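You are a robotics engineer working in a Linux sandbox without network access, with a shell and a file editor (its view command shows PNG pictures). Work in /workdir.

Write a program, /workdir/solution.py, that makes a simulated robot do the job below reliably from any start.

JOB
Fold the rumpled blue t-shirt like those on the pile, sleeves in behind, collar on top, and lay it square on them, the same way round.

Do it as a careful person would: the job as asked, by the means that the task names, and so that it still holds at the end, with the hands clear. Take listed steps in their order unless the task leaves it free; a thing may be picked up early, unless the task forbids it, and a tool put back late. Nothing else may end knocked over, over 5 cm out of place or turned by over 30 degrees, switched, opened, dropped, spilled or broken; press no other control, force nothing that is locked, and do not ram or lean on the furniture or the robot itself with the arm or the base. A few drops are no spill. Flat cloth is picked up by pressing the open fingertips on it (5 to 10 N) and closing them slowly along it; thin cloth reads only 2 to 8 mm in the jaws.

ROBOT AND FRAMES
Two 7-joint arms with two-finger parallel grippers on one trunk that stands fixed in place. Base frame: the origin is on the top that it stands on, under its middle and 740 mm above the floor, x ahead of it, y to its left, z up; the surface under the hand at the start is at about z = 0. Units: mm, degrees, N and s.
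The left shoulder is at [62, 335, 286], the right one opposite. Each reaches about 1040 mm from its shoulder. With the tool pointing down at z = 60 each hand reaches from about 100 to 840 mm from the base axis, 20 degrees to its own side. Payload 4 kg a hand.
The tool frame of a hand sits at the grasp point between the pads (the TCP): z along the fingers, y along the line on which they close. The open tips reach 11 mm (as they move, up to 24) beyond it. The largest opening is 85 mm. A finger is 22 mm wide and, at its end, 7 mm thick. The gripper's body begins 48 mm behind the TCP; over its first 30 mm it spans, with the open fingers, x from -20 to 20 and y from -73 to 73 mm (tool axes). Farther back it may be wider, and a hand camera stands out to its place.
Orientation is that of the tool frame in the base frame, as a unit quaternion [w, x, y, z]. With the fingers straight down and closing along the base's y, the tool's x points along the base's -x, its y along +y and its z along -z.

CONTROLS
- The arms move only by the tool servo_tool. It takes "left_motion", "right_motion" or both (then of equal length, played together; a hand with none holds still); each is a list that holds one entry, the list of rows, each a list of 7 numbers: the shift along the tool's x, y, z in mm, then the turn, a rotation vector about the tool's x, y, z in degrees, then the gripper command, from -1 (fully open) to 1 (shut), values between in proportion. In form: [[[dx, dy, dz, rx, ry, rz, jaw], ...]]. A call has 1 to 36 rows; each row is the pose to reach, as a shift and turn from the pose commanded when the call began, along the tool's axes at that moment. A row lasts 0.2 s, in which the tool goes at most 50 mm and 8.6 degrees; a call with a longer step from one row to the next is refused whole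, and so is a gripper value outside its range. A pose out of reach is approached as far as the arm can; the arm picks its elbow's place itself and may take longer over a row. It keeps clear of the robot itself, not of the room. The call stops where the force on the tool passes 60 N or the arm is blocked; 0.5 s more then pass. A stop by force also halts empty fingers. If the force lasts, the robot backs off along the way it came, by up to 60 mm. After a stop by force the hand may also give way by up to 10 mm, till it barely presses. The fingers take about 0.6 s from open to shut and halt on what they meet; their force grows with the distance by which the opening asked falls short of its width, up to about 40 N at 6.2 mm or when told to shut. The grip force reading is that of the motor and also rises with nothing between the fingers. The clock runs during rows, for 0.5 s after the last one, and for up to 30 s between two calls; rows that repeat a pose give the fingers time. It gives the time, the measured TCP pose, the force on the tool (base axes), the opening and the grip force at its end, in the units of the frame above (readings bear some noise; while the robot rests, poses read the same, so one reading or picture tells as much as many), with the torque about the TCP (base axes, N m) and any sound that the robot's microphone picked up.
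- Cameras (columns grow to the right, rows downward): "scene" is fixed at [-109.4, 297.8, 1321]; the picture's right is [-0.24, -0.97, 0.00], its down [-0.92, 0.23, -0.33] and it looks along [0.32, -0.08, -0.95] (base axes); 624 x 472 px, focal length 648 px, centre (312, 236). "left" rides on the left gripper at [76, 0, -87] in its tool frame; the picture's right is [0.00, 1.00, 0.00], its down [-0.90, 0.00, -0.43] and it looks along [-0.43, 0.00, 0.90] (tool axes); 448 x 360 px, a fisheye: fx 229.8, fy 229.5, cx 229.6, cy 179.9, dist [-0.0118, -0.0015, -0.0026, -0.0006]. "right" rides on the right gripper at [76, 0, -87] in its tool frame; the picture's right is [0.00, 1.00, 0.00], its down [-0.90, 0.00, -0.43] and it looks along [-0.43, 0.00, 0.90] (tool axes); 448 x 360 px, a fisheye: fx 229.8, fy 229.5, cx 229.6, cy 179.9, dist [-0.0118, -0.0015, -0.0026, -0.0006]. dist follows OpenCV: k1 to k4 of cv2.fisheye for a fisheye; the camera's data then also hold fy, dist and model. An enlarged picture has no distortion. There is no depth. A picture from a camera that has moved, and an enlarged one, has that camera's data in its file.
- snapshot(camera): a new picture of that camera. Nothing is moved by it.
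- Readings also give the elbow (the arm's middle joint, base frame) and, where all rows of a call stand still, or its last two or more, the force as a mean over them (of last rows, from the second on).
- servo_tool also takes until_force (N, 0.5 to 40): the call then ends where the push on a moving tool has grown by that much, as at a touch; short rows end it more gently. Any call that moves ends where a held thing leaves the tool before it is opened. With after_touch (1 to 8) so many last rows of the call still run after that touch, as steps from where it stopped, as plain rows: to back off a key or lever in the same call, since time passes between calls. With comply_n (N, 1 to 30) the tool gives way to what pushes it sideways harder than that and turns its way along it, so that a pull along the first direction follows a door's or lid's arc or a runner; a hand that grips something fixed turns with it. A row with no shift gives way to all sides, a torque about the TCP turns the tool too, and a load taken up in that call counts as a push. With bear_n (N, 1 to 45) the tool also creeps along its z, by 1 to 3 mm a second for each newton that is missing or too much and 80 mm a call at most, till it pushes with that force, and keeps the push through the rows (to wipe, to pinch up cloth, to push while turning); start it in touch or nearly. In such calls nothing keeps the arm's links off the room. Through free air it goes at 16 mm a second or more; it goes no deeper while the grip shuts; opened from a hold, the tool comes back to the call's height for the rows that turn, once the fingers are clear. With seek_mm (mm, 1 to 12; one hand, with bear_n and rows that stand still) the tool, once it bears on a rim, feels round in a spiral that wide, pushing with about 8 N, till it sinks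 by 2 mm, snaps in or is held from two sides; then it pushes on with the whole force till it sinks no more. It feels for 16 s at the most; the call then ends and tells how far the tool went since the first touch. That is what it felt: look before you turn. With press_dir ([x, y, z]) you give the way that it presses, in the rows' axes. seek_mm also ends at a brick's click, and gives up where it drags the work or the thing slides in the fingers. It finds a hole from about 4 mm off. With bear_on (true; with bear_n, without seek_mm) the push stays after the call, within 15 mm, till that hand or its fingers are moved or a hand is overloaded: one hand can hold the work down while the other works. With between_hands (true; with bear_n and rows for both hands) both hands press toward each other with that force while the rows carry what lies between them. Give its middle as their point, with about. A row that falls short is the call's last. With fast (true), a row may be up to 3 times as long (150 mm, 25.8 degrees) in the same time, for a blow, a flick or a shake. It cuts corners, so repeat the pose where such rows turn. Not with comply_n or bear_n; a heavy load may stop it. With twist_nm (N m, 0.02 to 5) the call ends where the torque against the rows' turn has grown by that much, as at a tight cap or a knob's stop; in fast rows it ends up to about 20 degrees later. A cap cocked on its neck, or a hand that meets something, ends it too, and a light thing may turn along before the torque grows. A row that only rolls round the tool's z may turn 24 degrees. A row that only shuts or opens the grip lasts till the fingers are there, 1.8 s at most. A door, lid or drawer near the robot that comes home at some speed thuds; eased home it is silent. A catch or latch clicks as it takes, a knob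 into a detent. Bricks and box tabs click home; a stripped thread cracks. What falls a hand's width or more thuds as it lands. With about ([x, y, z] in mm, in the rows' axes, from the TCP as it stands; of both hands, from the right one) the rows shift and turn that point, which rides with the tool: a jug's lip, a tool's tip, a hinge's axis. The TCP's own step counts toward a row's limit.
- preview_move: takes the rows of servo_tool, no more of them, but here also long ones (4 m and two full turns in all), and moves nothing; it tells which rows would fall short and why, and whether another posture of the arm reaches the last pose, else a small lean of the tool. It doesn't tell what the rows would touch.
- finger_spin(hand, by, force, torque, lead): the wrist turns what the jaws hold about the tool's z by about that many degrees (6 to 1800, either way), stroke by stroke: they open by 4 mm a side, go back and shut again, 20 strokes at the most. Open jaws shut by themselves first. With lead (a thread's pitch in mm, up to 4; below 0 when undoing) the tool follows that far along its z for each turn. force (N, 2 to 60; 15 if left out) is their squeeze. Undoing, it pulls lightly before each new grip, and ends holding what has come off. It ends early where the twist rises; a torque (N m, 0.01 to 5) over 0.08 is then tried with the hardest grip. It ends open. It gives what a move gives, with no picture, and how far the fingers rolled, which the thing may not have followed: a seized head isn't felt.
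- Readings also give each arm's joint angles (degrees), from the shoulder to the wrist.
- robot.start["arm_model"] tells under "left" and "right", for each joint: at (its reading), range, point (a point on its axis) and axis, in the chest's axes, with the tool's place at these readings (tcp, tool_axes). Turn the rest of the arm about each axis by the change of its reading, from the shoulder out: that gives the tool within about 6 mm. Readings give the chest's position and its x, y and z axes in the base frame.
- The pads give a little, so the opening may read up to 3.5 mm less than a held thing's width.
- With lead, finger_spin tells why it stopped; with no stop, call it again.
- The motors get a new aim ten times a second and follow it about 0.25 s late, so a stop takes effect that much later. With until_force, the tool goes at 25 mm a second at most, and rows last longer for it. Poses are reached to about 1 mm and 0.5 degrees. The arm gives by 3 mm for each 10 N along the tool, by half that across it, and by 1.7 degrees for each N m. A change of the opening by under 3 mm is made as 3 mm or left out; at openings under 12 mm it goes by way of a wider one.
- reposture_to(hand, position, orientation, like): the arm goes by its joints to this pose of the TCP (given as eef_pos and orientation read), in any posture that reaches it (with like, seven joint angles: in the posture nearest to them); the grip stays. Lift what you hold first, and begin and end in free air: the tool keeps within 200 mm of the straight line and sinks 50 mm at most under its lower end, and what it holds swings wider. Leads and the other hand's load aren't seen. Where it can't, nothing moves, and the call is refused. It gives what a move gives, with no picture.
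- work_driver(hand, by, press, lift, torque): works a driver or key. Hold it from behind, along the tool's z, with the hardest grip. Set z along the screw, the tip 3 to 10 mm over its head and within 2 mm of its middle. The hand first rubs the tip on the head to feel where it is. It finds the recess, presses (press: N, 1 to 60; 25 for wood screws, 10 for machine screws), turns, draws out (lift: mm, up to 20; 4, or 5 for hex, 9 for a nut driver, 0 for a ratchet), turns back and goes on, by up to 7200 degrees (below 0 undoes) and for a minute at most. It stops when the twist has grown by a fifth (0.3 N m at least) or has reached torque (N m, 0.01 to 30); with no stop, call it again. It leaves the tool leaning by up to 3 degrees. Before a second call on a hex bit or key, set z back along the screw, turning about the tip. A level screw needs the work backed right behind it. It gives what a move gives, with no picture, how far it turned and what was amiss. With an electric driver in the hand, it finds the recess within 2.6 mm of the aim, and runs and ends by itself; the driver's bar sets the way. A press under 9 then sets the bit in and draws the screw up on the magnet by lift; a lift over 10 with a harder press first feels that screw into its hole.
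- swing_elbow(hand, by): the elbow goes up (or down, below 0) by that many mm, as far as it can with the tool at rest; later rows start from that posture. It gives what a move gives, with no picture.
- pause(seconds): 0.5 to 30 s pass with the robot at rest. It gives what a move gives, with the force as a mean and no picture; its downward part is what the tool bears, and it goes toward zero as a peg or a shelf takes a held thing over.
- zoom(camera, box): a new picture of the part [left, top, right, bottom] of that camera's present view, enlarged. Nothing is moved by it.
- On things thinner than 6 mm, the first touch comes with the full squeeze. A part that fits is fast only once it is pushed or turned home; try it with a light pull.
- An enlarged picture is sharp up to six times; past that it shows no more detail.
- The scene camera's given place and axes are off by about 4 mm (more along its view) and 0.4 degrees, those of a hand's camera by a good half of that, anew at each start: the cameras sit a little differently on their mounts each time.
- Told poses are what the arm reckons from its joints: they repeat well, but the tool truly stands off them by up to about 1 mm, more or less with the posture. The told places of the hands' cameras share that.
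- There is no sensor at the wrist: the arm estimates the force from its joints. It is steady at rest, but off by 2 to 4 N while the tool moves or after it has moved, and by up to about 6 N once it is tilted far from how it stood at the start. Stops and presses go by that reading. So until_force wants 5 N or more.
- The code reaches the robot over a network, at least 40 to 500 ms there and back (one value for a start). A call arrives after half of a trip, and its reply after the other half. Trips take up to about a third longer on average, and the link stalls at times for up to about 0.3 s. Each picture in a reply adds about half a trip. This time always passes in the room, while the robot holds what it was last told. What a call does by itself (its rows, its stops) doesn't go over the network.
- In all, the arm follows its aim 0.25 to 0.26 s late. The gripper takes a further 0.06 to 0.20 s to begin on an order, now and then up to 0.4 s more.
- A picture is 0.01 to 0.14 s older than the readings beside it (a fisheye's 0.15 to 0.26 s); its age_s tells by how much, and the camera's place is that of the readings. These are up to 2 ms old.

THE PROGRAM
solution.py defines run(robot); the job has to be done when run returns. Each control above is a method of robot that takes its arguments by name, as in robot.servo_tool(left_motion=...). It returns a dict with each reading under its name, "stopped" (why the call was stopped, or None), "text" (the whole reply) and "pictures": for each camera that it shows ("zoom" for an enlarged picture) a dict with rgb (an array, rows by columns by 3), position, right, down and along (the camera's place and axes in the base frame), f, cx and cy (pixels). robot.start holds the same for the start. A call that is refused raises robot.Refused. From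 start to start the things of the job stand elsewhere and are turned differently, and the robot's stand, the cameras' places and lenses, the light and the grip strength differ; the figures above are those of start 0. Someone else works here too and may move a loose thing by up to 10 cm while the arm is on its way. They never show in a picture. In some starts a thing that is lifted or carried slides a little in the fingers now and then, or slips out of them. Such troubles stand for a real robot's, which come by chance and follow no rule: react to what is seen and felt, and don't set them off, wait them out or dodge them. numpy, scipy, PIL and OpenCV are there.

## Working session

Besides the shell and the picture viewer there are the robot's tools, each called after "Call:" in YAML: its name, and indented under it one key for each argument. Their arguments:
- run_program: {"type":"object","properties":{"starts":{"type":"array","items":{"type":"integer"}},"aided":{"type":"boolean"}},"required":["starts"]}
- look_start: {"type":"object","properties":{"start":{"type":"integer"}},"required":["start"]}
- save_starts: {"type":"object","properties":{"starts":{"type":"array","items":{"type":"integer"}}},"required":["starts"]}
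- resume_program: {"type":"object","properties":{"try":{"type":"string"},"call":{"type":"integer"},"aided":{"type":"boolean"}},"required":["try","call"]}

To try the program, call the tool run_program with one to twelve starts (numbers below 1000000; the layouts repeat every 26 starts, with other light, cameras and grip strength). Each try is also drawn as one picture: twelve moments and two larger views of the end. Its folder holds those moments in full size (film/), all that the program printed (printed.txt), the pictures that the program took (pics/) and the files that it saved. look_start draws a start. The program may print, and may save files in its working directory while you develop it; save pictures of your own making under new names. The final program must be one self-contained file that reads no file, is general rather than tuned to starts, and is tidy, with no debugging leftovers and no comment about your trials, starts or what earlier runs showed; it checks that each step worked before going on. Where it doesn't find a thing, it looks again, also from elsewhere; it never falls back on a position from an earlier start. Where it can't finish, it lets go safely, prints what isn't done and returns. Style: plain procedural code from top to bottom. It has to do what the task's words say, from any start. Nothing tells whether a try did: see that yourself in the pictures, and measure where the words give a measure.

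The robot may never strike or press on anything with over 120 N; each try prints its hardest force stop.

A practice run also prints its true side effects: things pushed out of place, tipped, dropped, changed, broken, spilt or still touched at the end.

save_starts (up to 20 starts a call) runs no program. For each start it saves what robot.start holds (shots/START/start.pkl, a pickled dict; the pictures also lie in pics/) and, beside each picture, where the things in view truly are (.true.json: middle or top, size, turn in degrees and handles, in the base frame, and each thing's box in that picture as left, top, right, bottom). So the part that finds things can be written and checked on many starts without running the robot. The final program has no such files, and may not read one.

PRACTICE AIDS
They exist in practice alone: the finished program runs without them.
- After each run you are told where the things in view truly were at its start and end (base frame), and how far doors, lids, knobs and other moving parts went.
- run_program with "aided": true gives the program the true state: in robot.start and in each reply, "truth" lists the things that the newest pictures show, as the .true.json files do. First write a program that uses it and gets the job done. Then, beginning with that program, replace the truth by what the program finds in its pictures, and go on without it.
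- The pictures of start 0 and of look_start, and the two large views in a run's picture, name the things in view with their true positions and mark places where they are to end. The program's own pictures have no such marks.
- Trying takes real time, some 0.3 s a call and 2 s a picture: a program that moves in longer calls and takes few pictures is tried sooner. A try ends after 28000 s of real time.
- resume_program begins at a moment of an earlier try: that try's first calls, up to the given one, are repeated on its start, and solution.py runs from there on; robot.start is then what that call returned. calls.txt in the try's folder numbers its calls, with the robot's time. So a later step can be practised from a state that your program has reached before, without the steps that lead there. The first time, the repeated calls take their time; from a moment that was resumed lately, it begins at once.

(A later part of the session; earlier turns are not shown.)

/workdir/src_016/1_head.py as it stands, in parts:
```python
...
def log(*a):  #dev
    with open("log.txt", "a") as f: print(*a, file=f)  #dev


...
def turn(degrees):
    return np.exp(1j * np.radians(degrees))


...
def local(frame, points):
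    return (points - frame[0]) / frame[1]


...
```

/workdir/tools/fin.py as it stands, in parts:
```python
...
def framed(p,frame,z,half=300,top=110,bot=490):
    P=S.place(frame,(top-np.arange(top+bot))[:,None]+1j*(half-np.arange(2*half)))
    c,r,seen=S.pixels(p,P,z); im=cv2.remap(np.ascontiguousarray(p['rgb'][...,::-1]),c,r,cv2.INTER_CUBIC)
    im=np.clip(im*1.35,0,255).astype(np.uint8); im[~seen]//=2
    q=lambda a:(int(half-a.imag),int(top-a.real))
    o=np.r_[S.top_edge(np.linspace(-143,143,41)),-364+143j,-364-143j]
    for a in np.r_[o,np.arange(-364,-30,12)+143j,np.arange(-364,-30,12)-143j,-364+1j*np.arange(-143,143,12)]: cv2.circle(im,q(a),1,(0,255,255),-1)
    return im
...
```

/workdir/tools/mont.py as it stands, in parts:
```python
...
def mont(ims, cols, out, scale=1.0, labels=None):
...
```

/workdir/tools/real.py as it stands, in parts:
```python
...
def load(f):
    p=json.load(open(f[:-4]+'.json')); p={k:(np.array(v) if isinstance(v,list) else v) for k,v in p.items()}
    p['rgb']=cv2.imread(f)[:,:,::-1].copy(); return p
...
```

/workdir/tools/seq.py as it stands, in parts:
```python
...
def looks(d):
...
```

```bash
cd /workdir; cat > tools/lg.sh <<'EOF'
#!/bin/sh
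r=$1; shift
for s in "$@"; do echo "=== $s"; grep -v "^  [0-9]* \(t \|snap\|zoom\)" /workdir/runs/${r}_start$s/log.txt | grep -v "^pile\|^ends\|^table\|^tail\|^{\|^Traceback\|^  File\|^    \|^trail\|^weighed\|^run\|^Timeout\|^$" | grep -v "OFF.*\[\]\|as was asked" | uniq | cut -c1-170; done
EOF
chmod +x tools/lg.sh; tools/lg.sh 016 4 0 9 21 5 23
```

```text
=== 4
PILE MOVED
heap right [395,-298]
tip [400,-166] hang 479
tip [326,-311] hang 772
spread left [228,-404]@-157.0 -1 cost 62
taut 831 from 664, grips 2
PILE MOVED
yoke [412,-99]@61.1 miss 2.8 next 8.9 filled 1.00 dip 13 chord 134 [[-31,-135],[-32,133]] 0
shoulders cost 0  -1.0
lay flat [412,-99]@61.1 down [[568,-276],[180,-63]] [[-92,220],[-92,-220]] to [54,-336]@169.5 cost 28
taut 487 from 444, grips 440
print [218,-365]@174.0 929 [-18,17] [-89,98] 0.36
yoke [101,-428]@177.0 miss 11.9 next 12.7 filled 1.00 dip 5 chord 144 [[-9,-146],[1,146]] [-128,-64]
print [218,-365]@174.0 929 [-18,17] [-89,98] 0.36
expected flat [54,-336]@169.5 None ('[8,17]', 4)
waist [239,201] cost 0
length fold [43,-351]@174.0 [[367,-602],[409,-211]] [[0,216],[0,-178]] to [322,-18]@115.5 cost 50
taut 428 from 393, grips 394
yoke [188,-90]@138.4 miss 9.3 next 12.1 filled 1.00 dip 2 chord 152 [[-40,-137],[-9,150]] [-203,-70]
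print [378,-163]@114.0 1048 [-18,18] [-100,96] 0.30
expected doubled [322,-18]@115.5 None ('[21,5]', -1)
lengths 362 skew 1.9 [246,236]
side fold [308,-1]@115.0 1 left cost 0 [[213,-149],[317,-372]] to [191,141]@-176.0 [[295,-1],[540,16]]
taut 261 from 242, grips 245
print [369,154]@-175.4 1046 [-19,18] [-100,94] -0.28
final ('[-1,-2]', np.float64(0.6))
=== 0
heap right [238,130]
tip [241,97] hang 413
tip [277,-65] hang 774
spread left [160,186]@172.5 -1 cost 0
taut 771 from 664, grips 2
yoke [394,456]@39.4 miss 3.0 next 8.7 filled 1.00 dip 12 chord 134 [[-27,-136],[-31,134]] 0
shoulders cost 0  -1.0
lay flat [394,456]@39.4 down [[485,237],[233,557]] [[-92,219],[-66,-183]] to [64,320]@163.0 cost 74
taut 465 from 412, grips 403
PILE MOVED
print [234,267]@162.4 868 [-18,17] [-89,88] 0.17
yoke [443,440]@87.9 miss 12.6 next 12.8 filled 1.00 dip 2 chord 149 [[-43,-136],[0,149]] [-184,193]
yoke [642,238]@-5.8 miss 11.5 next 11.6 filled 1.00 dip 2 chord 139 [[-2,-144],[-47,127]] [-401,-14]
print [231,268]@162.1 912 [-19,18] [-89,88] 0.18
expected flat [64,320]@163.0 None None
corner left [210,528] [291,564] left
tip [218,-37] hang 769
tip [366,213] hang 783
spread left [162,194]@171.5 -1 cost 0
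taut 775 from 674, grips 2
yoke [409,477]@36.5 miss 6.3 next 9.9 filled 1.00 dip 6 chord 116 [[-27,-128],[-20,129]] 0
shoulders cost 0  -1.0
lay flat [409,477]@36.5 down [[479,259],[264,587]] [[-92,219],[-66,-182]] to [64,320]@163.0 cost 74
taut 473 from 399, grips 401
PILE MOVED
yoke [162,416]@-172.5 miss 12.3 next 14.0 filled 0.65 dip 18 chord 119 [[-57,-106],[25,129]] [-55,213]
yoke [300,453]@62.4 miss 11.3 next 14.5 filled 0.87 dip 22 chord 152 [[24,-147],[-35,139]] [-238,-64]
yoke [95,37]@-159.6 miss 9.0 next 9.1 filled 0.98 dip 16 chord 92 [[-49,-103],[-55,96]] [-200,-114]
expected flat [64,320]@163.0 None None
corner left [215,500] [291,564] left
tip [276,31] hang 708
tip [363,203] hang 776
spread left [158,202]@170.5 -1 cost 0
taut 764 from 666, grips 2
PILE MOVED
yoke [406,460]@34.6 miss 4.8 next 7.2 filled 1.00 dip 17 chord 141 [[-28,-138],[-7,135]] 0
shoulders cost 0  -1.0
lay flat [406,460]@34.6 down [[473,231],[259,581]] [[-92,219],[-70,-189]] to [64,320]@163.0 cost 74
taut 438 from 407, grips 408
PILE MOVED
print [219,278]@169.8 887 [-18,17] [-90,83] 0.27
yoke [87,348]@-167.7 miss 10.0 next 10.5 filled 1.00 dip 22 chord 101 [[-56,-96],[21,122]] [-127,106]
yoke [84,346]@-168.5 miss 10.4 next 10.6 filled 1.00 dip 22 chord 101 [[-54,-98],[21,122]] [-128,101]
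print [215,276]@169.2 931 [-18,18] [-93,91] 0.29
expected flat [64,320]@163.0 None ('[17,16]', 6)
waist [246,176] cost 0
length fold [43,310]@169.2 [[344,26],[414,395]] [[0,223],[0,-153]] to [304,236]@131.5 cost 144
taut 409 from 374, grips 376
yoke [231,228]@140.5 miss 3.4 next 9.8 filled 1.00 dip 13 chord 146 [[-31,-139],[-25,143]] [-180,10]
print [357,116]@140.2 909 [-17,17] [-93,91] 0.22
expected doubled [304,236]@131.5 ('[42,60]', 9) ('[49,66]', 9)
lengths 392 skew -9.7 [246,213]
=== 9
heap right [169,149]
tip [286,176] hang 439
tip [233,41] hang 710
spread left [134,208]@174.5 -1 cost 23
taut 710 from 600, grips 2
yoke [423,469]@45.6 miss 2.7 next 9.1 filled 1.00 dip 16 chord 142 [[-38,-132],[-31,137]] 0
shoulders cost 0  -1.0
lay flat [423,469]@45.6 down [[514,251],[213,568]] [[-92,198],[-87,-213]] to [70,358]@148.0 cost 257
taut 433 from 416, grips 412
PILE MOVED
print [235,283]@144.5 449 [-11,13] [-70,69] 0.23
yoke [148,10]@-105.4 miss 12.4 next 13.8 filled 1.00 dip 23 chord 112 [[-36,-121],[25,127]] [-275,24]
print [236,286]@147.4 492 [-12,13] [-74,74] 0.24
yoke [47,101]@-151.8 miss 13.4 next 14.0 filled 0.96 dip 11 chord 95 [[-65,-82],[-32,90]] [-253,-56]
print [235,284]@145.7 457 [-11,13] [-69,71] 0.24
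yoke [137,18]@-99.5 miss 12.2 next 14.1 filled 1.00 dip 21 chord 88 [[-44,-104],[31,112]] [-265,63]
print [235,284]@145.7 457 [-11,13] [-69,71] 0.24
expected flat [70,358]@148.0 None None
corner left [352,508] [353,535] left
tip [217,86] hang 680
tip [354,299] hang 811
spread left [130,216]@172.5 -1 cost 25
taut 808 from 700, grips 2
yoke [345,456]@46.5 miss 2.1 next 8.3 filled 1.00 dip 18 chord 138 [[-34,-134],[-27,138]] 0
shoulders cost 0  -1.0
lay flat [345,456]@46.5 down [[445,242],[206,528]] [[-92,217],[-50,-128]] to [86,370]@139.0 cost 253
taut 392 from 353, grips 348
print [183,271]@149.0 826 [-18,17] [-84,81] 0.28
yoke [144,398]@151.3 miss 12.1 next 13.4 filled 0.89 dip 10 chord 142 [[-40,-118],[4,146]] [-107,87]
yoke [556,111]@-12.0 miss 11.6 next 12.0 filled 0.98 dip 18 chord 131 [[13,-139],[-65,96]] [-384,80]
print [181,267]@148.3 860 [-18,18] [-88,77] 0.29
expected flat [86,370]@139.0 None None
corner left [265,472] [393,501] left
tip [196,20] hang 733
tip [418,191] hang 766
spread left [134,208]@174.5 -1 cost 23
taut 755 from 656, grips 2
yoke [451,422]@37.6 miss 2.0 next 6.8 filled 1.00 dip 20 chord 139 [[-26,-137],[-31,137]] 0
shoulders cost 0  -1.0
lay flat [451,422]@37.6 down [[532,199],[247,542]] [[-92,219],[-92,-219]] to [90,370]@138.5 cost 251
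taut 480 from 448, grips 438
print [230,261]@138.0 1009 [-18,17] [-96,96] 0.30
yoke [145,360]@157.8 miss 10.4 next 12.2 filled 1.00 dip 18 chord 145 [[-49,-125],[18,145]] [-130,62]
print [230,261]@138.0 1009 [-18,17] [-96,96] 0.30
expected flat [90,370]@138.5 None ('[-1,-12]', 0)
waist [246,207] cost 0
length fold [99,379]@138.0 [[209,-20],[481,282]] [[0,223],[0,-184]] to [234,266]@139.5 cost 214
taut 442 from 407, grips 407
yoke [225,276]@138.0 miss 2.1 next 9.6 filled 1.00 dip 17 chord 144 [[-30,-137],[-26,141]] [-194,2]
print [356,153]@138.6 1064 [-18,18] [-99,100] 0.28
expected doubled [234,266]@139.5 ('[14,-2]', -1) ('[10,4]', -1)
lengths 357 skew 1.1 [246,234]
side fold [224,273]@138.9 1 left cost 55 [[190,105],[379,-60]] to [-133,-336]@-40.6 [[-100,-167],[-290,-5]]
taut 252 from 246, grips 250
   steered 6 ['[-37,-5]', '[-25,-7]']
print [-273,-217]@-44.5 979 [-18,17] [-99,98] -0.21
final ('[-9,-14]', np.float64(-3.9))
=== 21
heap right [244,-150]
tip [213,-31] hang 450
tip [350,-110] hang 709
spread left [130,-234]@-170.0 -1 cost 0
taut 706 from 598, grips 2
yoke [306,-408]@18.5 miss 10.2 next 10.5 filled 1.00 dip -2 chord 137 [[-54,-117],[-4,143]] 0
corner right [120,38] [69,114] right
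tip [157,-41] hang 730
tip [316,-194] hang 763
spread left [130,-234]@-170.0 -1 cost 0
taut 767 from 653, grips 2
yoke [460,-414]@-22.2 miss 1.7 next 10.1 filled 1.00 dip 16 chord 147 [[-31,-140],[-37,137]] [-153,-30]
shoulders cost 0  1.0
lay flat [460,-414]@-22.2 up [[292,-587],[455,-175]] [[-92,-220],[-92,220]] to [700,-134]@18.0 cost 150
taut 479 from 446, grips 439
print [544,-174]@18.7 1015 [-18,17] [-99,97] 0.33
yoke [592,-366]@-46.9 miss 11.9 next 13.5 filled 1.00 dip -1 chord 150 [[-39,-138],[0,150]] [-179,86]
print [544,-174]@18.7 1015 [-18,17] [-99,97] 0.33
expected flat [700,-134]@18.0 None ('[15,12]', 1)
waist [237,216] cost 0
length fold [711,-118]@18.7 [[312,-27],[442,-413]] [[0,214],[0,-193]] to [510,-214]@2.5 cost 136
taut 440 from 405, grips 407
yoke [522,-202]@3.3 miss 1.0 next 8.1 filled 1.00 dip 18 chord 142 [[-27,-140],[-26,139]] [-185,4]
print [347,-208]@4.0 1081 [-18,18] [-103,98] 0.29
expected doubled [510,-214]@2.5 ('[13,12]', 1) ('[14,15]', 2)
lengths 354 skew -0.9 [245,244]
side fold [523,-200]@3.3 1 left cost 52 [[434,-56],[183,-70]] to [-332,50]@-141.3 [[-177,-16],[20,141]]
   steered 5 ['[-3,-1]', '[-4,-2]']
   steered 10 ['[0,0]', '[-4,-2]']
taut 258 from 251, grips 252
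   steered 5 ['[-6,5]', '[-17,5]']
print [-224,175]@-140.0 718 [-17,17] [-76,100] -0.26
final None
off pile left [-209,277]
tip [341,-12] hang 409
tip [276,49] hang 759
spread left [130,-234]@-170.0 -1 cost 0
taut 734 from 649, grips 2
yoke [211,95]@64.2 miss 8.8 next 9.1 filled 0.95 dip 3 chord 135 [[-23,-139],[-27,137]] 0
PILE MOVED
yoke [474,-247]@-11.8 miss 9.4 next 9.7 filled 1.00 dip 31 chord 91 [[-25,-116],[-42,106]] 0
=== 5
heap right [216,-111]
tip [149,-23] hang 469
tip [175,-45] hang 784
spread left [144,-434]@179.0 -1 cost 75
taut 763 from 674, grips 2
yoke [469,-248]@39.3 miss 2.2 next 9.7 filled 1.00 dip 17 chord 142 [[-37,-134],[-26,140]] 0
shoulders cost 0  -1.0
lay flat [469,-248]@39.3 down [[535,-476],[265,-123]] [[-92,219],[-92,-219]] to [54,-328]@-154.0 cost 296
taut 490 from 444, grips 438
print [228,-268]@-152.2 1042 [-18,18] [-100,92] -0.31
yoke [98,-297]@-145.2 miss 9.6 next 11.5 filled 1.00 dip 15 chord 127 [[-32,-130],[4,138]] [-139,50]
print [228,-268]@-152.2 1042 [-18,18] [-100,92] -0.31
expected flat [54,-328]@-154.0 None ('[-7,24]', 2)
waist [241,208] cost 0
length fold [71,-347]@-152.2 [[481,-377],[293,-20]] [[0,218],[0,-185]] to [156,252]@171.5 cost 327
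taut 441 from 406, grips 403
yoke [137,265]@167.4 miss 2.5 next 9.0 filled 1.00 dip 13 chord 146 [[-36,-136],[-27,140]] [-192,-6]
print [311,230]@168.7 1128 [-19,18] [-102,100] 0.29
expected doubled [156,252]@171.5 ('[20,-10]', -4) ('[19,-11]', -3)
lengths 368 skew 2.3 [246,186]
corner left [342,378] [343,529] left
tip [269,84] hang 443
tip [329,-2] hang 699
spread left [144,-434]@179.0 -1 cost 75
taut 712 from 589, grips 2
yoke [407,-225]@51.5 miss 6.0 next 7.0 filled 1.00 dip 6 chord 126 [[-35,-129],[-22,134]] 0
shoulders cost 0  -1.0
lay flat [407,-225]@51.5 down [[494,-436],[188,-160]] [[-92,219],[-92,-219]] to [54,-328]@-154.0 cost 295
taut 487 from 409, grips 437
print [208,-228]@-153.2 955 [-17,17] [-100,93] -0.33
yoke [293,-478]@-103.3 miss 12.2 next 12.6 filled 0.96 dip 20 chord 138 [[-43,-126],[-70,93]] [-233,-129]
print [208,-228]@-153.2 955 [-17,17] [-100,93] -0.33
expected flat [54,-328]@-154.0 None ('[-6,-23]', 1)
waist [246,182] cost 0
length fold [49,-305]@-153.2 [[461,-346],[289,-5]] [[0,223],[0,-159]] to [144,50]@168.0 cost 274
taut 416 from 381, grips 382
yoke [76,19]@172.1 miss 4.7 next 10.4 filled 1.00 dip 12 chord 139 [[-34,-133],[-35,131]] [-197,5]
print [254,-13]@172.7 1163 [-19,19] [-102,98] 0.31
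expected doubled [144,50]@168.0 ('[60,45]', 4) ('[54,51]', 5)
lengths 405 skew -3.5 [246,225]
=== 23
heap right [185,-57]
tip [138,-32] hang 471
tip [139,12] hang 755
spread left [140,-408]@176.0 -1 cost 74
taut 775 from 640, grips 2
PILE MOVED
yoke [447,-213]@38.4 miss 3.3 next 8.9 filled 1.00 dip 12 chord 136 [[-33,-134],[-31,134]] 0
shoulders cost 0  -1.0
lay flat [447,-213]@38.4 down [[512,-439],[245,-95]] [[-92,220],[-92,-220]] to [52,-324]@-153.5 cost 299
taut 479 from 433, grips 439
yoke [489,-406]@-54.4 miss 11.9 next 13.4 filled 1.00 dip 15 chord 151 [[10,-146],[-55,124]] [-266,-131]
print [215,-277]@-152.8 1009 [-19,18] [-101,90] -0.34
expected flat [52,-324]@-153.5 None ('[9,27]', 1)
waist [235,208] cost 0
length fold [56,-352]@-152.8 [[463,-381],[282,-28]] [[0,212],[0,-185]] to [156,252]@171.5 cost 331
taut 432 from 397, grips 397
yoke [145,259]@169.3 miss 2.0 next 11.2 filled 1.00 dip 16 chord 147 [[-31,-139],[-29,140]] [-191,-1]
print [317,226]@170.6 1106 [-19,18] [-101,101] 0.30
expected doubled [156,252]@171.5 ('[11,-5]', -2) ('[13,-1]', -1)
lengths 358 skew 0.0 [244,188]
corner left [340,380] [341,527] left
tip [238,85] hang 449
tip [201,91] hang 772
spread left [140,-408]@176.0 -1 cost 74
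taut 777 from 663, grips 2
yoke [373,-174]@52.8 miss 8.9 next 9.8 filled 1.00 dip 4 chord 131 [[-31,-134],[-17,139]] 0
corner right [240,-110] [167,-21] right
tip [187,-8] hang 742
   OFF left [-120,-350,-221] 7.3 ['stopped in row 7 (left hand): the held thing left the tool; the commanded pose is now the measured one']
   OFF right [-90,-149,123] 24.2 ['stopped in row 7 (left hand): the held thing left the tool; the commanded pose is now the measured one']
TROUBLE stopped in row 7 (left hand): the held thing left the tool; the commanded pose is now the measured one
yoke [358,-153]@25.4 miss 8.9 next 10.1 filled 1.00 dip 17 chord 144 [[24,-142],[-48,129]] 0
```

```bash
cd /workdir; python3 tools/seq.py 016 1 6 20 2
```

```text
(no output)
```

View /workdir/view/a.png

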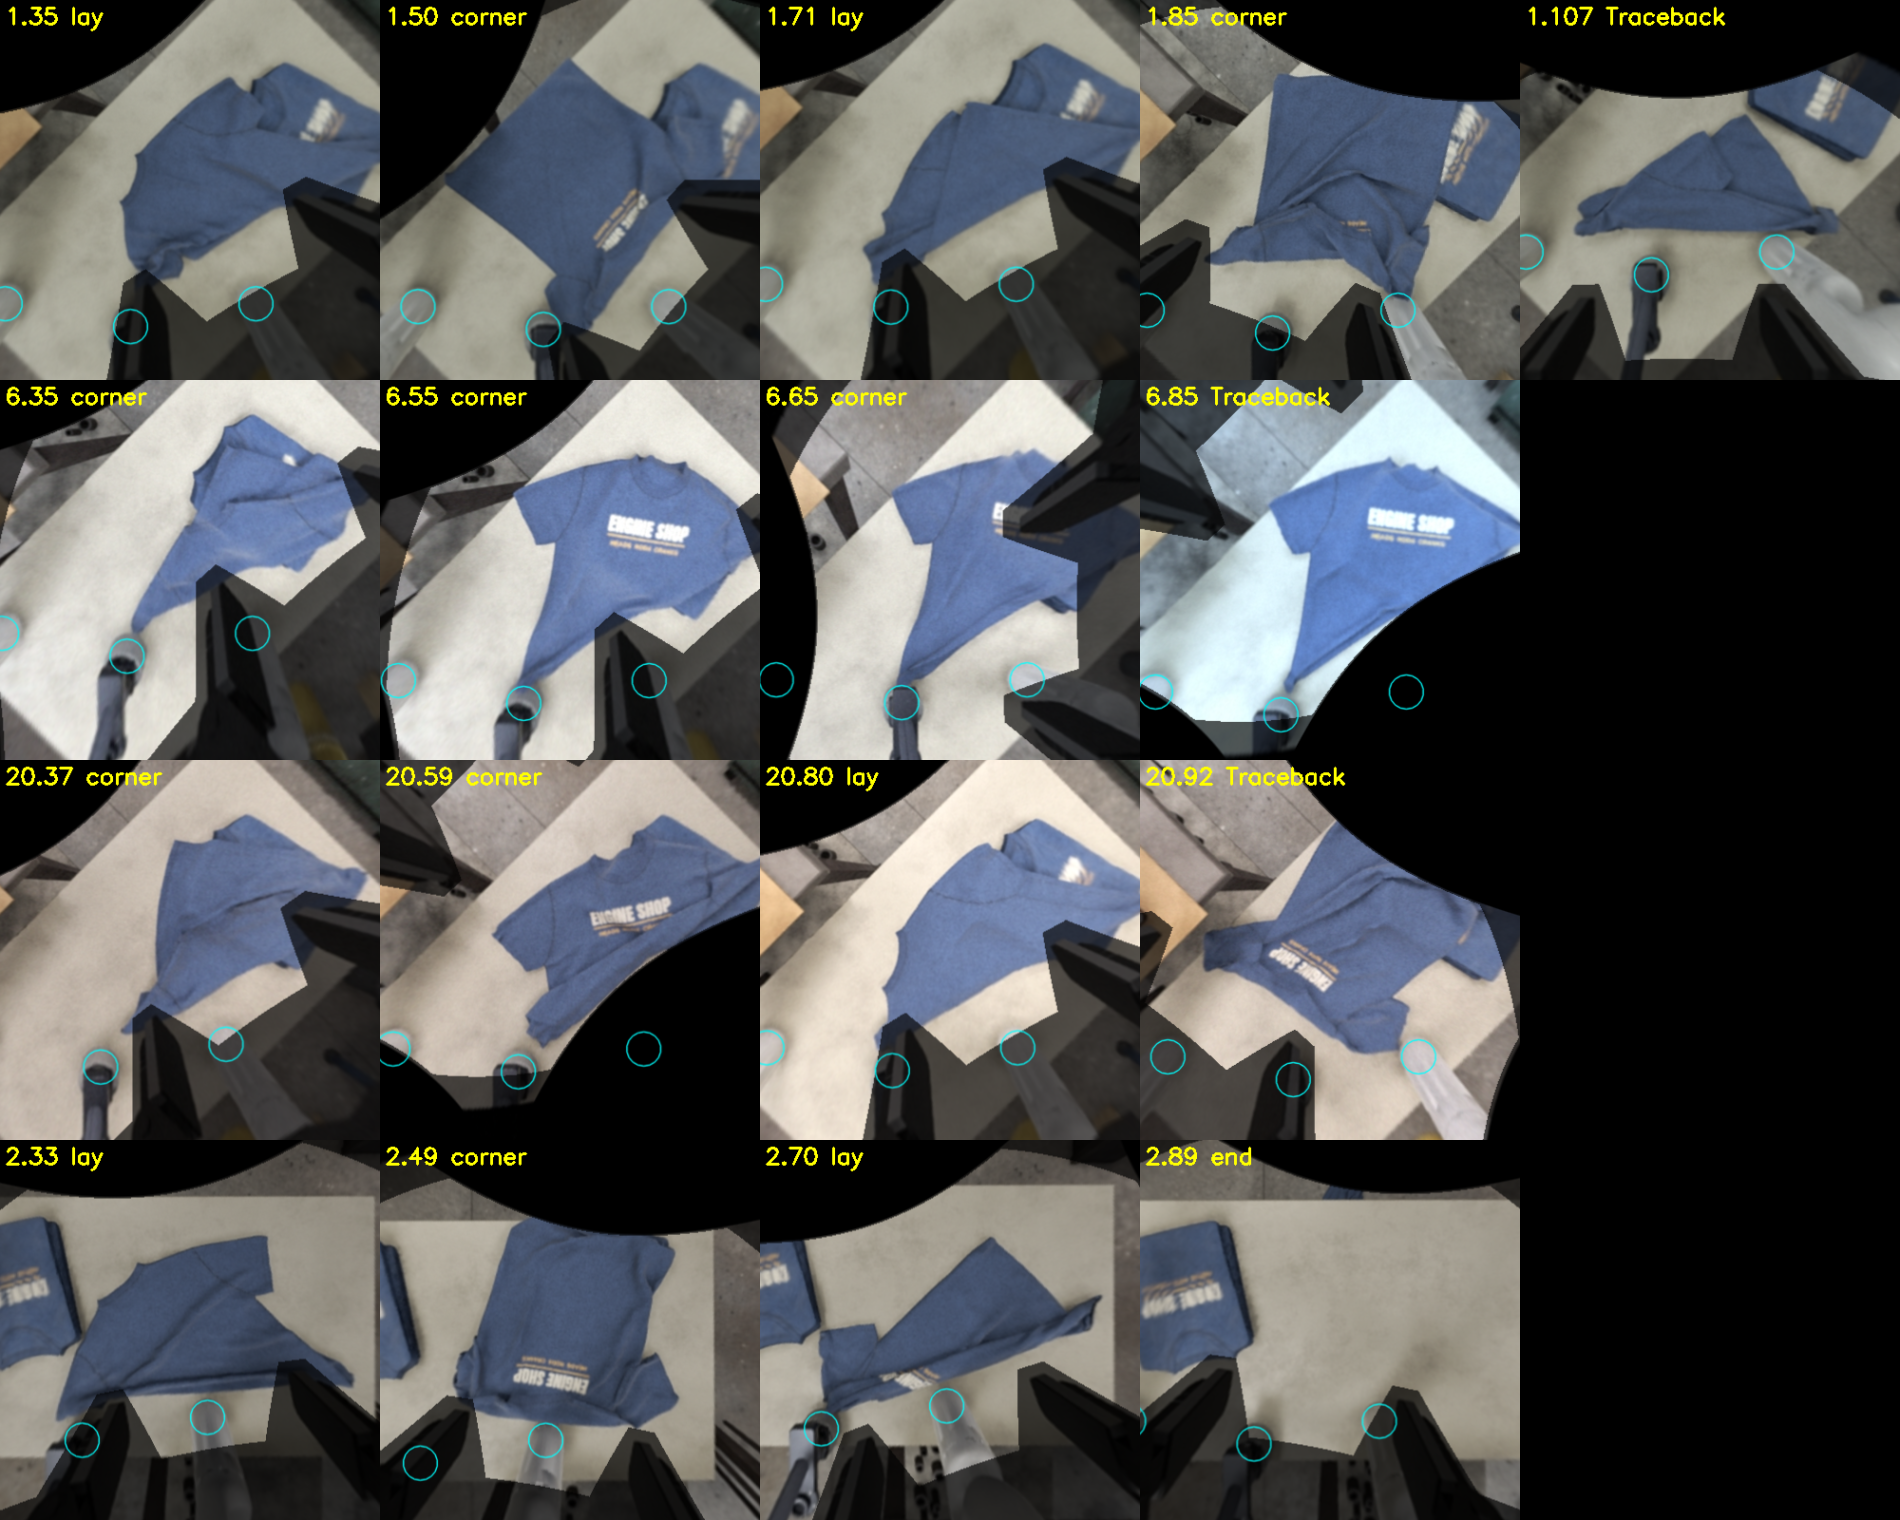

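```bash
cd /workdir; python3 tools/seq.py 016 0 9 5 23 21; cp view/a.png view/b.png; python3 tools/fin.py 016 7 12 4 9 21
```

```text
(no output)
```

View /workdir/view/b.png

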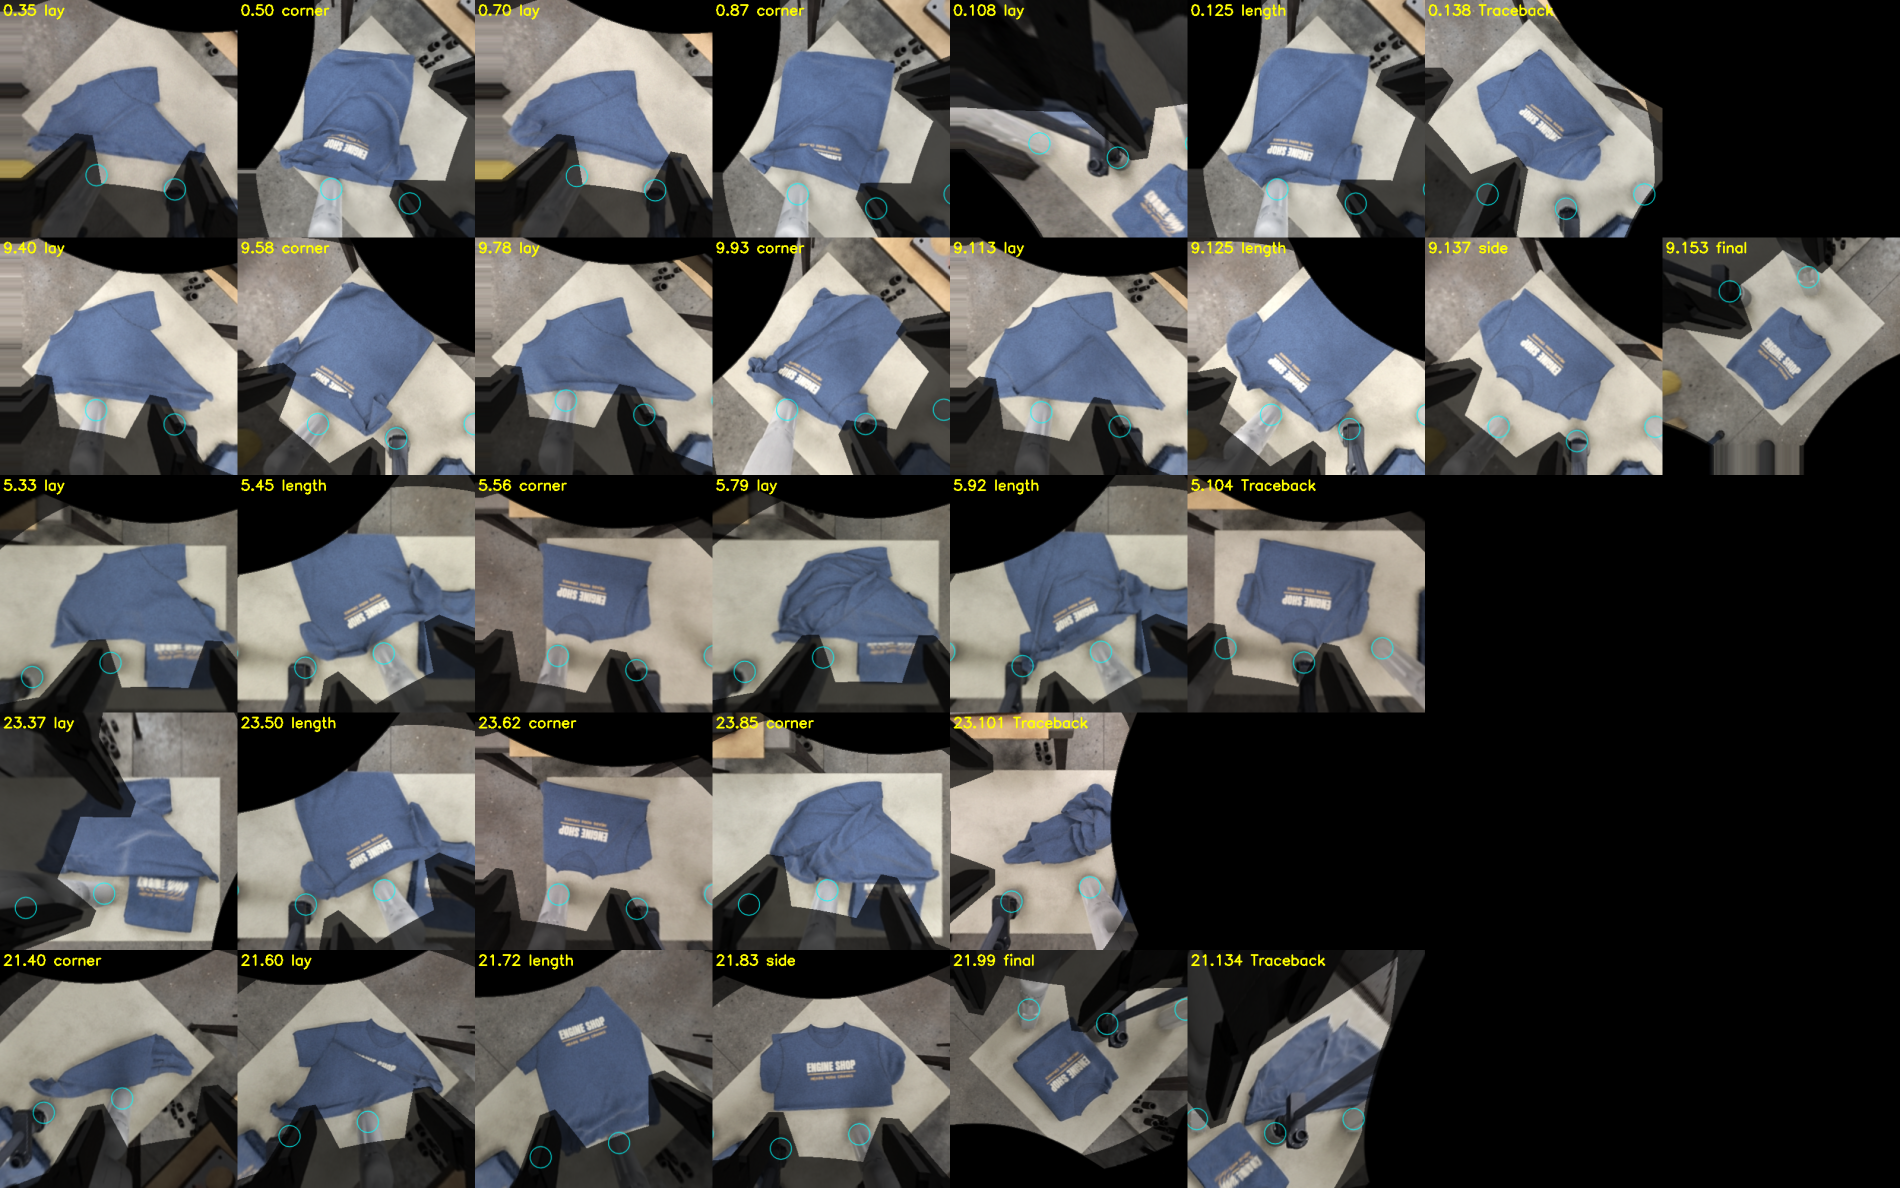

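View /workdir/view/a.png

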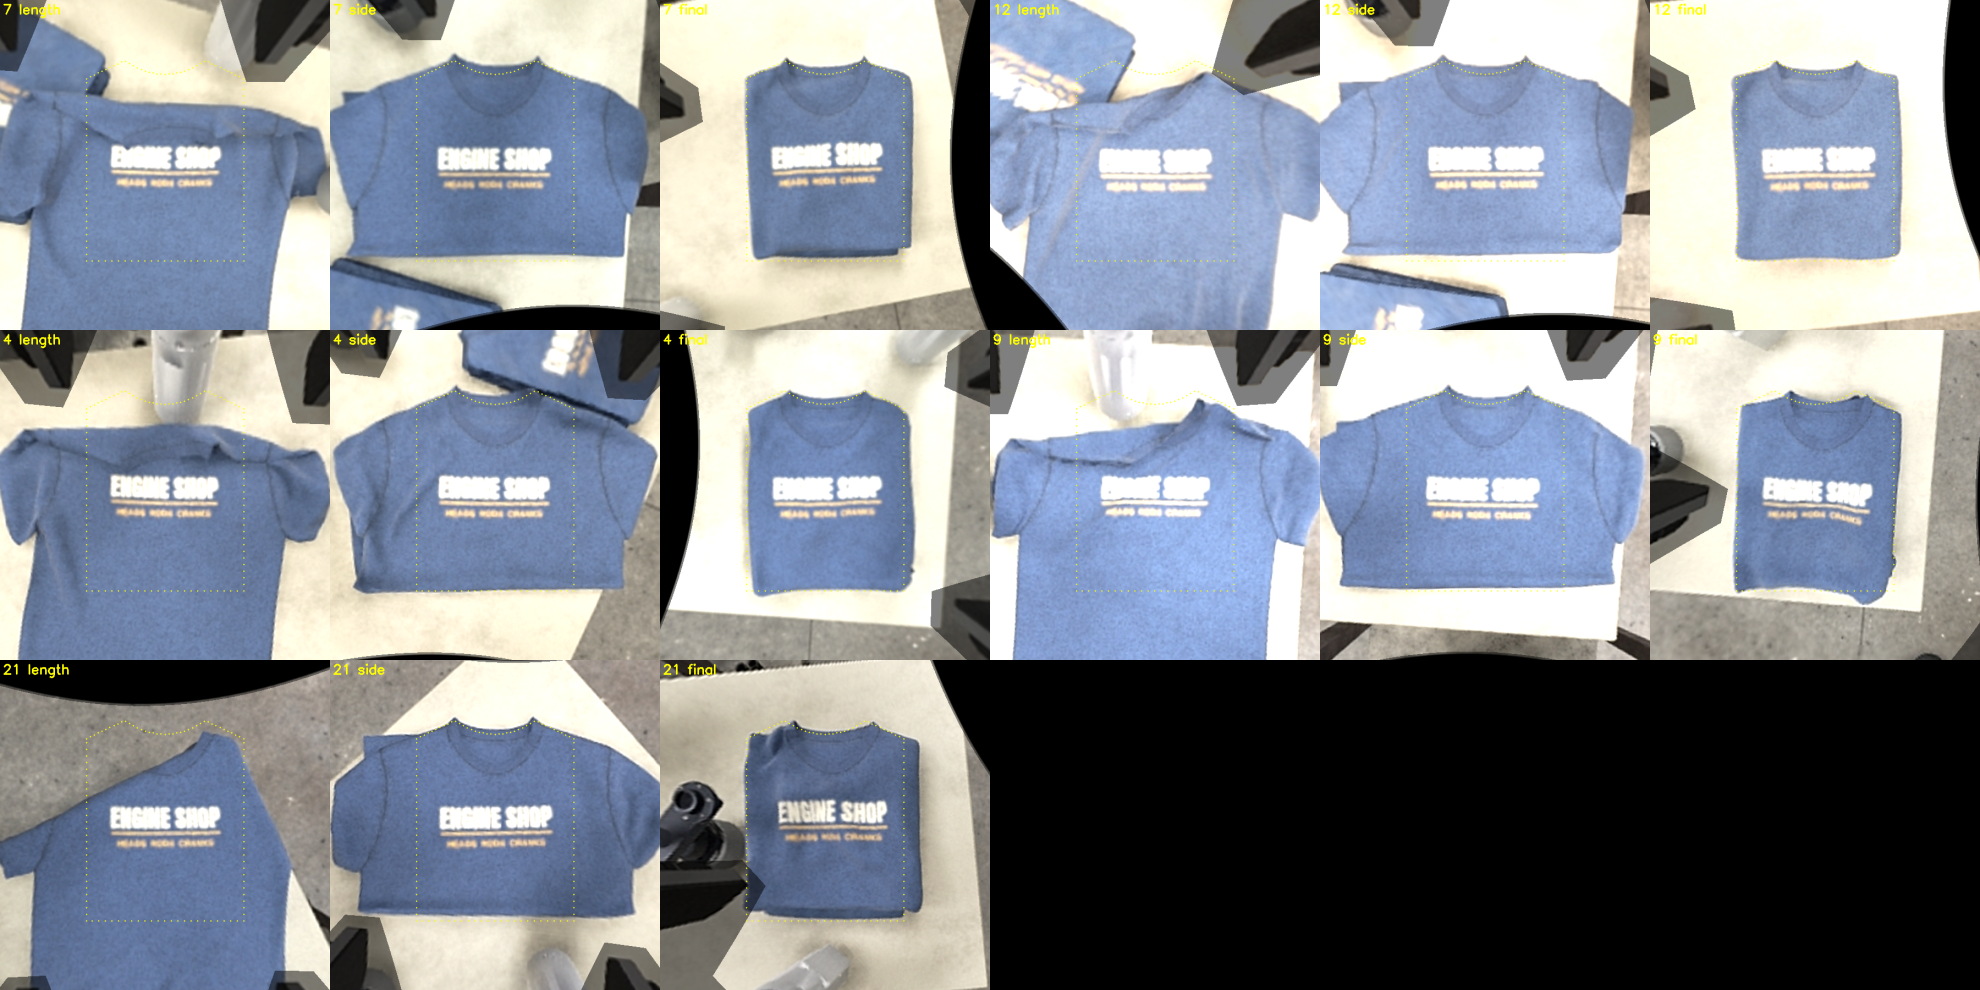

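```bash
cd /workdir; cat tools/looks.py; cat > tools/hang.py <<'EOF'
# hang.py RUN key starts... : scene pictures taken first after each log line that begins with key, and the one after
import sys; sys.path[:0]=['/workdir/tools']
from looks import *
ims=[];lab=[]
for i in sys.argv[3:]:
    d=f'/workdir/runs/{sys.argv[1]}_start{i}'; L=open(d+'/log.txt').read().split('\n'); fs=sorted(glob.glob(d+'/pics/*_scene.png'))[1:]; k=0; want=0
    for l in L:
        if l.startswith(sys.argv[2]): want=2
        m=re.match(r'\s+(\d+) snap scene',l)
        if m:
            if want and k<len(fs): ims.append(cv2.imread(fs[k])); lab.append(f'{i}.{m[1]}'); want-=1
            k+=1
mont(ims,4,'/workdir/view/a.png',0.78,lab)
EOF
python3 tools/hang.py 016 "lay flat" 0 9 2
```

```text
# plan views of the pictures on which a yoke search was made: looks.py RUN which starts...
import sys; sys.path[:0]=['/workdir/tools']
from real import *
import re
def snaps(d):
    # (file, following log lines) for each hand picture
    L=open(d+'/log.txt').read().split('\n'); fs={c:sorted(glob.glob(d+f'/pics/*_{c}.png'))[1:] for c in('left','right','scene')}; k={c:0 for c in fs}; out=[]
    for j,l in enumerate(L):
        m=re.match(r'\s+\d+ snap (\w+)',l)
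        if m:
            c=m.group(1); nxt=[x for x in L[j+1:j+3] if not x.startswith(' ')]
            if k[c]<len(fs[c]): out.append((fs[c][k[c]],c,nxt[0] if nxt else ''))
            k[c]+=1
    return out
def draw(f,i,half=200,z=5,c=None):
    setup(i); p=load(f); v=S.find_shirt(S.plan_view(p)); im=planrgb(p,z)
    for b in (0,60+330j,60-330j): line(im,b+45*S.turn(np.arange(0,360,20)),(255,255,0),True)
    return crop(im,c if c is not None else S.PLAN[v['shirt']].mean() if v['shirt'].any() else 300-200j,half)
if __name__=='__main__':
    ims=[];lab=[]
    for i in sys.argv[3:]:
        ys=[s for s in snaps(f'/workdir/runs/{sys.argv[1]}_start{i}') if s[2].startswith('yoke') and s[1]!='scene']
        for k in map(int,sys.argv[2].split(',')):
            if k<len(ys): ims.append(draw(ys[k][0],int(i))); lab.append(f'{i}.{k}')
    mont(ims,4 if len(ims)<=12 else 6,'/workdir/view/a.png',1.0 if len(ims)<=12 else 0.75,lab)
```

View /workdir/view/a.png

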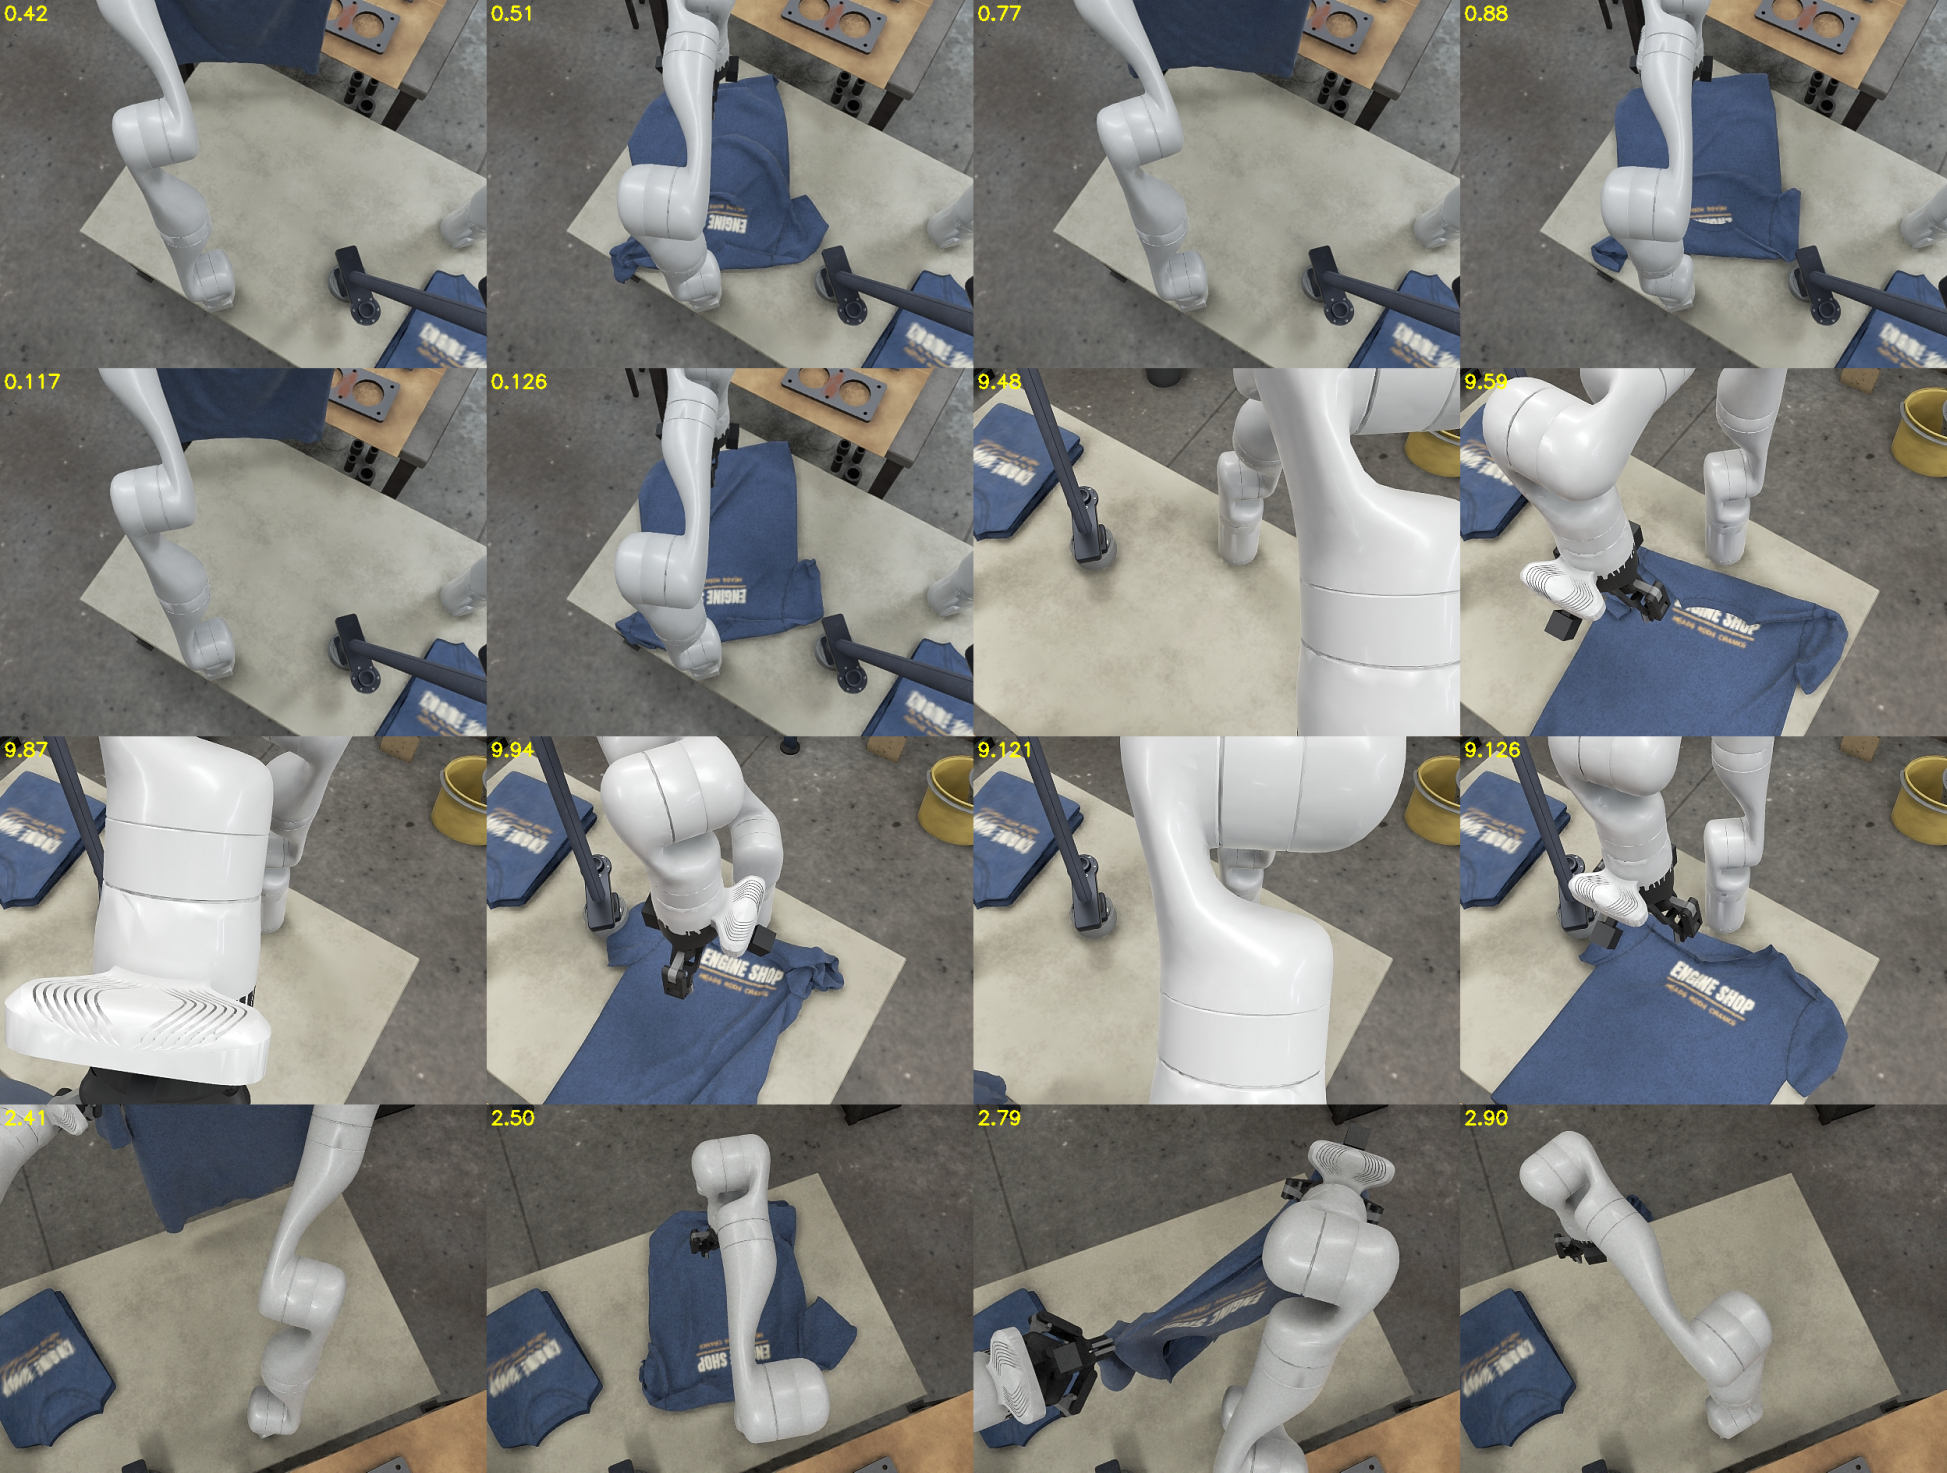

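```bash
cd /workdir; cat > tools/flat.py <<'EOF'
# flat.py RUN starts... : shoulders as pinched and the flat lay that came of it, in the shirt's frame
import sys; sys.path[:0]=['/workdir/tools']
from fin import *
import ast
ims=[];lab=[]
for i in sys.argv[2:]:
    d=f'/workdir/runs/{sys.argv[1]}_start{i}'; Ls=looks(d); T=open(d+'/log.txt').read()
    ms=list(re.finditer(r'lay flat \[(-?\d+),(-?\d+)\]@(-?[\d.]+) (\w+) (\S+) (\S+) to \[(-?\d+),(-?\d+)\]@(-?[\d.]+)',T))
    ks=[k for k,x in enumerate(Ls) if x[1]=='lay']
    for m,k in zip(ms,ks):
        f=(complex(int(m[1]),int(m[2])),S.turn(float(m[3]))); g=(complex(int(m[7]),int(m[8])),S.turn(float(m[9])))
        im=framed(load(Ls[k][0]),f,6,380,100,660)
        for p in ast.literal_eval(m[5]):
            a=S.local(f,complex(*p)); cv2.circle(im,(int(380-a.imag),int(100-a.real)),11,(0,0,255),2)
        t=re.search(r'taut (\d+) from (\d+)',T[m.end():])
        ims.append(im); lab.append(f'{i}.{Ls[k][2]} {m[6]}')
        im=framed(load(Ls[k+1][0]),g,6,380,100,660) if k+1<len(Ls) else im*0
        ims.append(im); lab.append(f'{t[1]} from {t[2]}' if t else '')
mont(ims,6,'/workdir/view/a.png',0.43,lab)
EOF
python3 tools/flat.py 016 0 9 2 1 20 7; cp view/a.png view/b.png;  python3 tools/flat.py 016 12 4 5 23 21
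```

```text
(no output)
```

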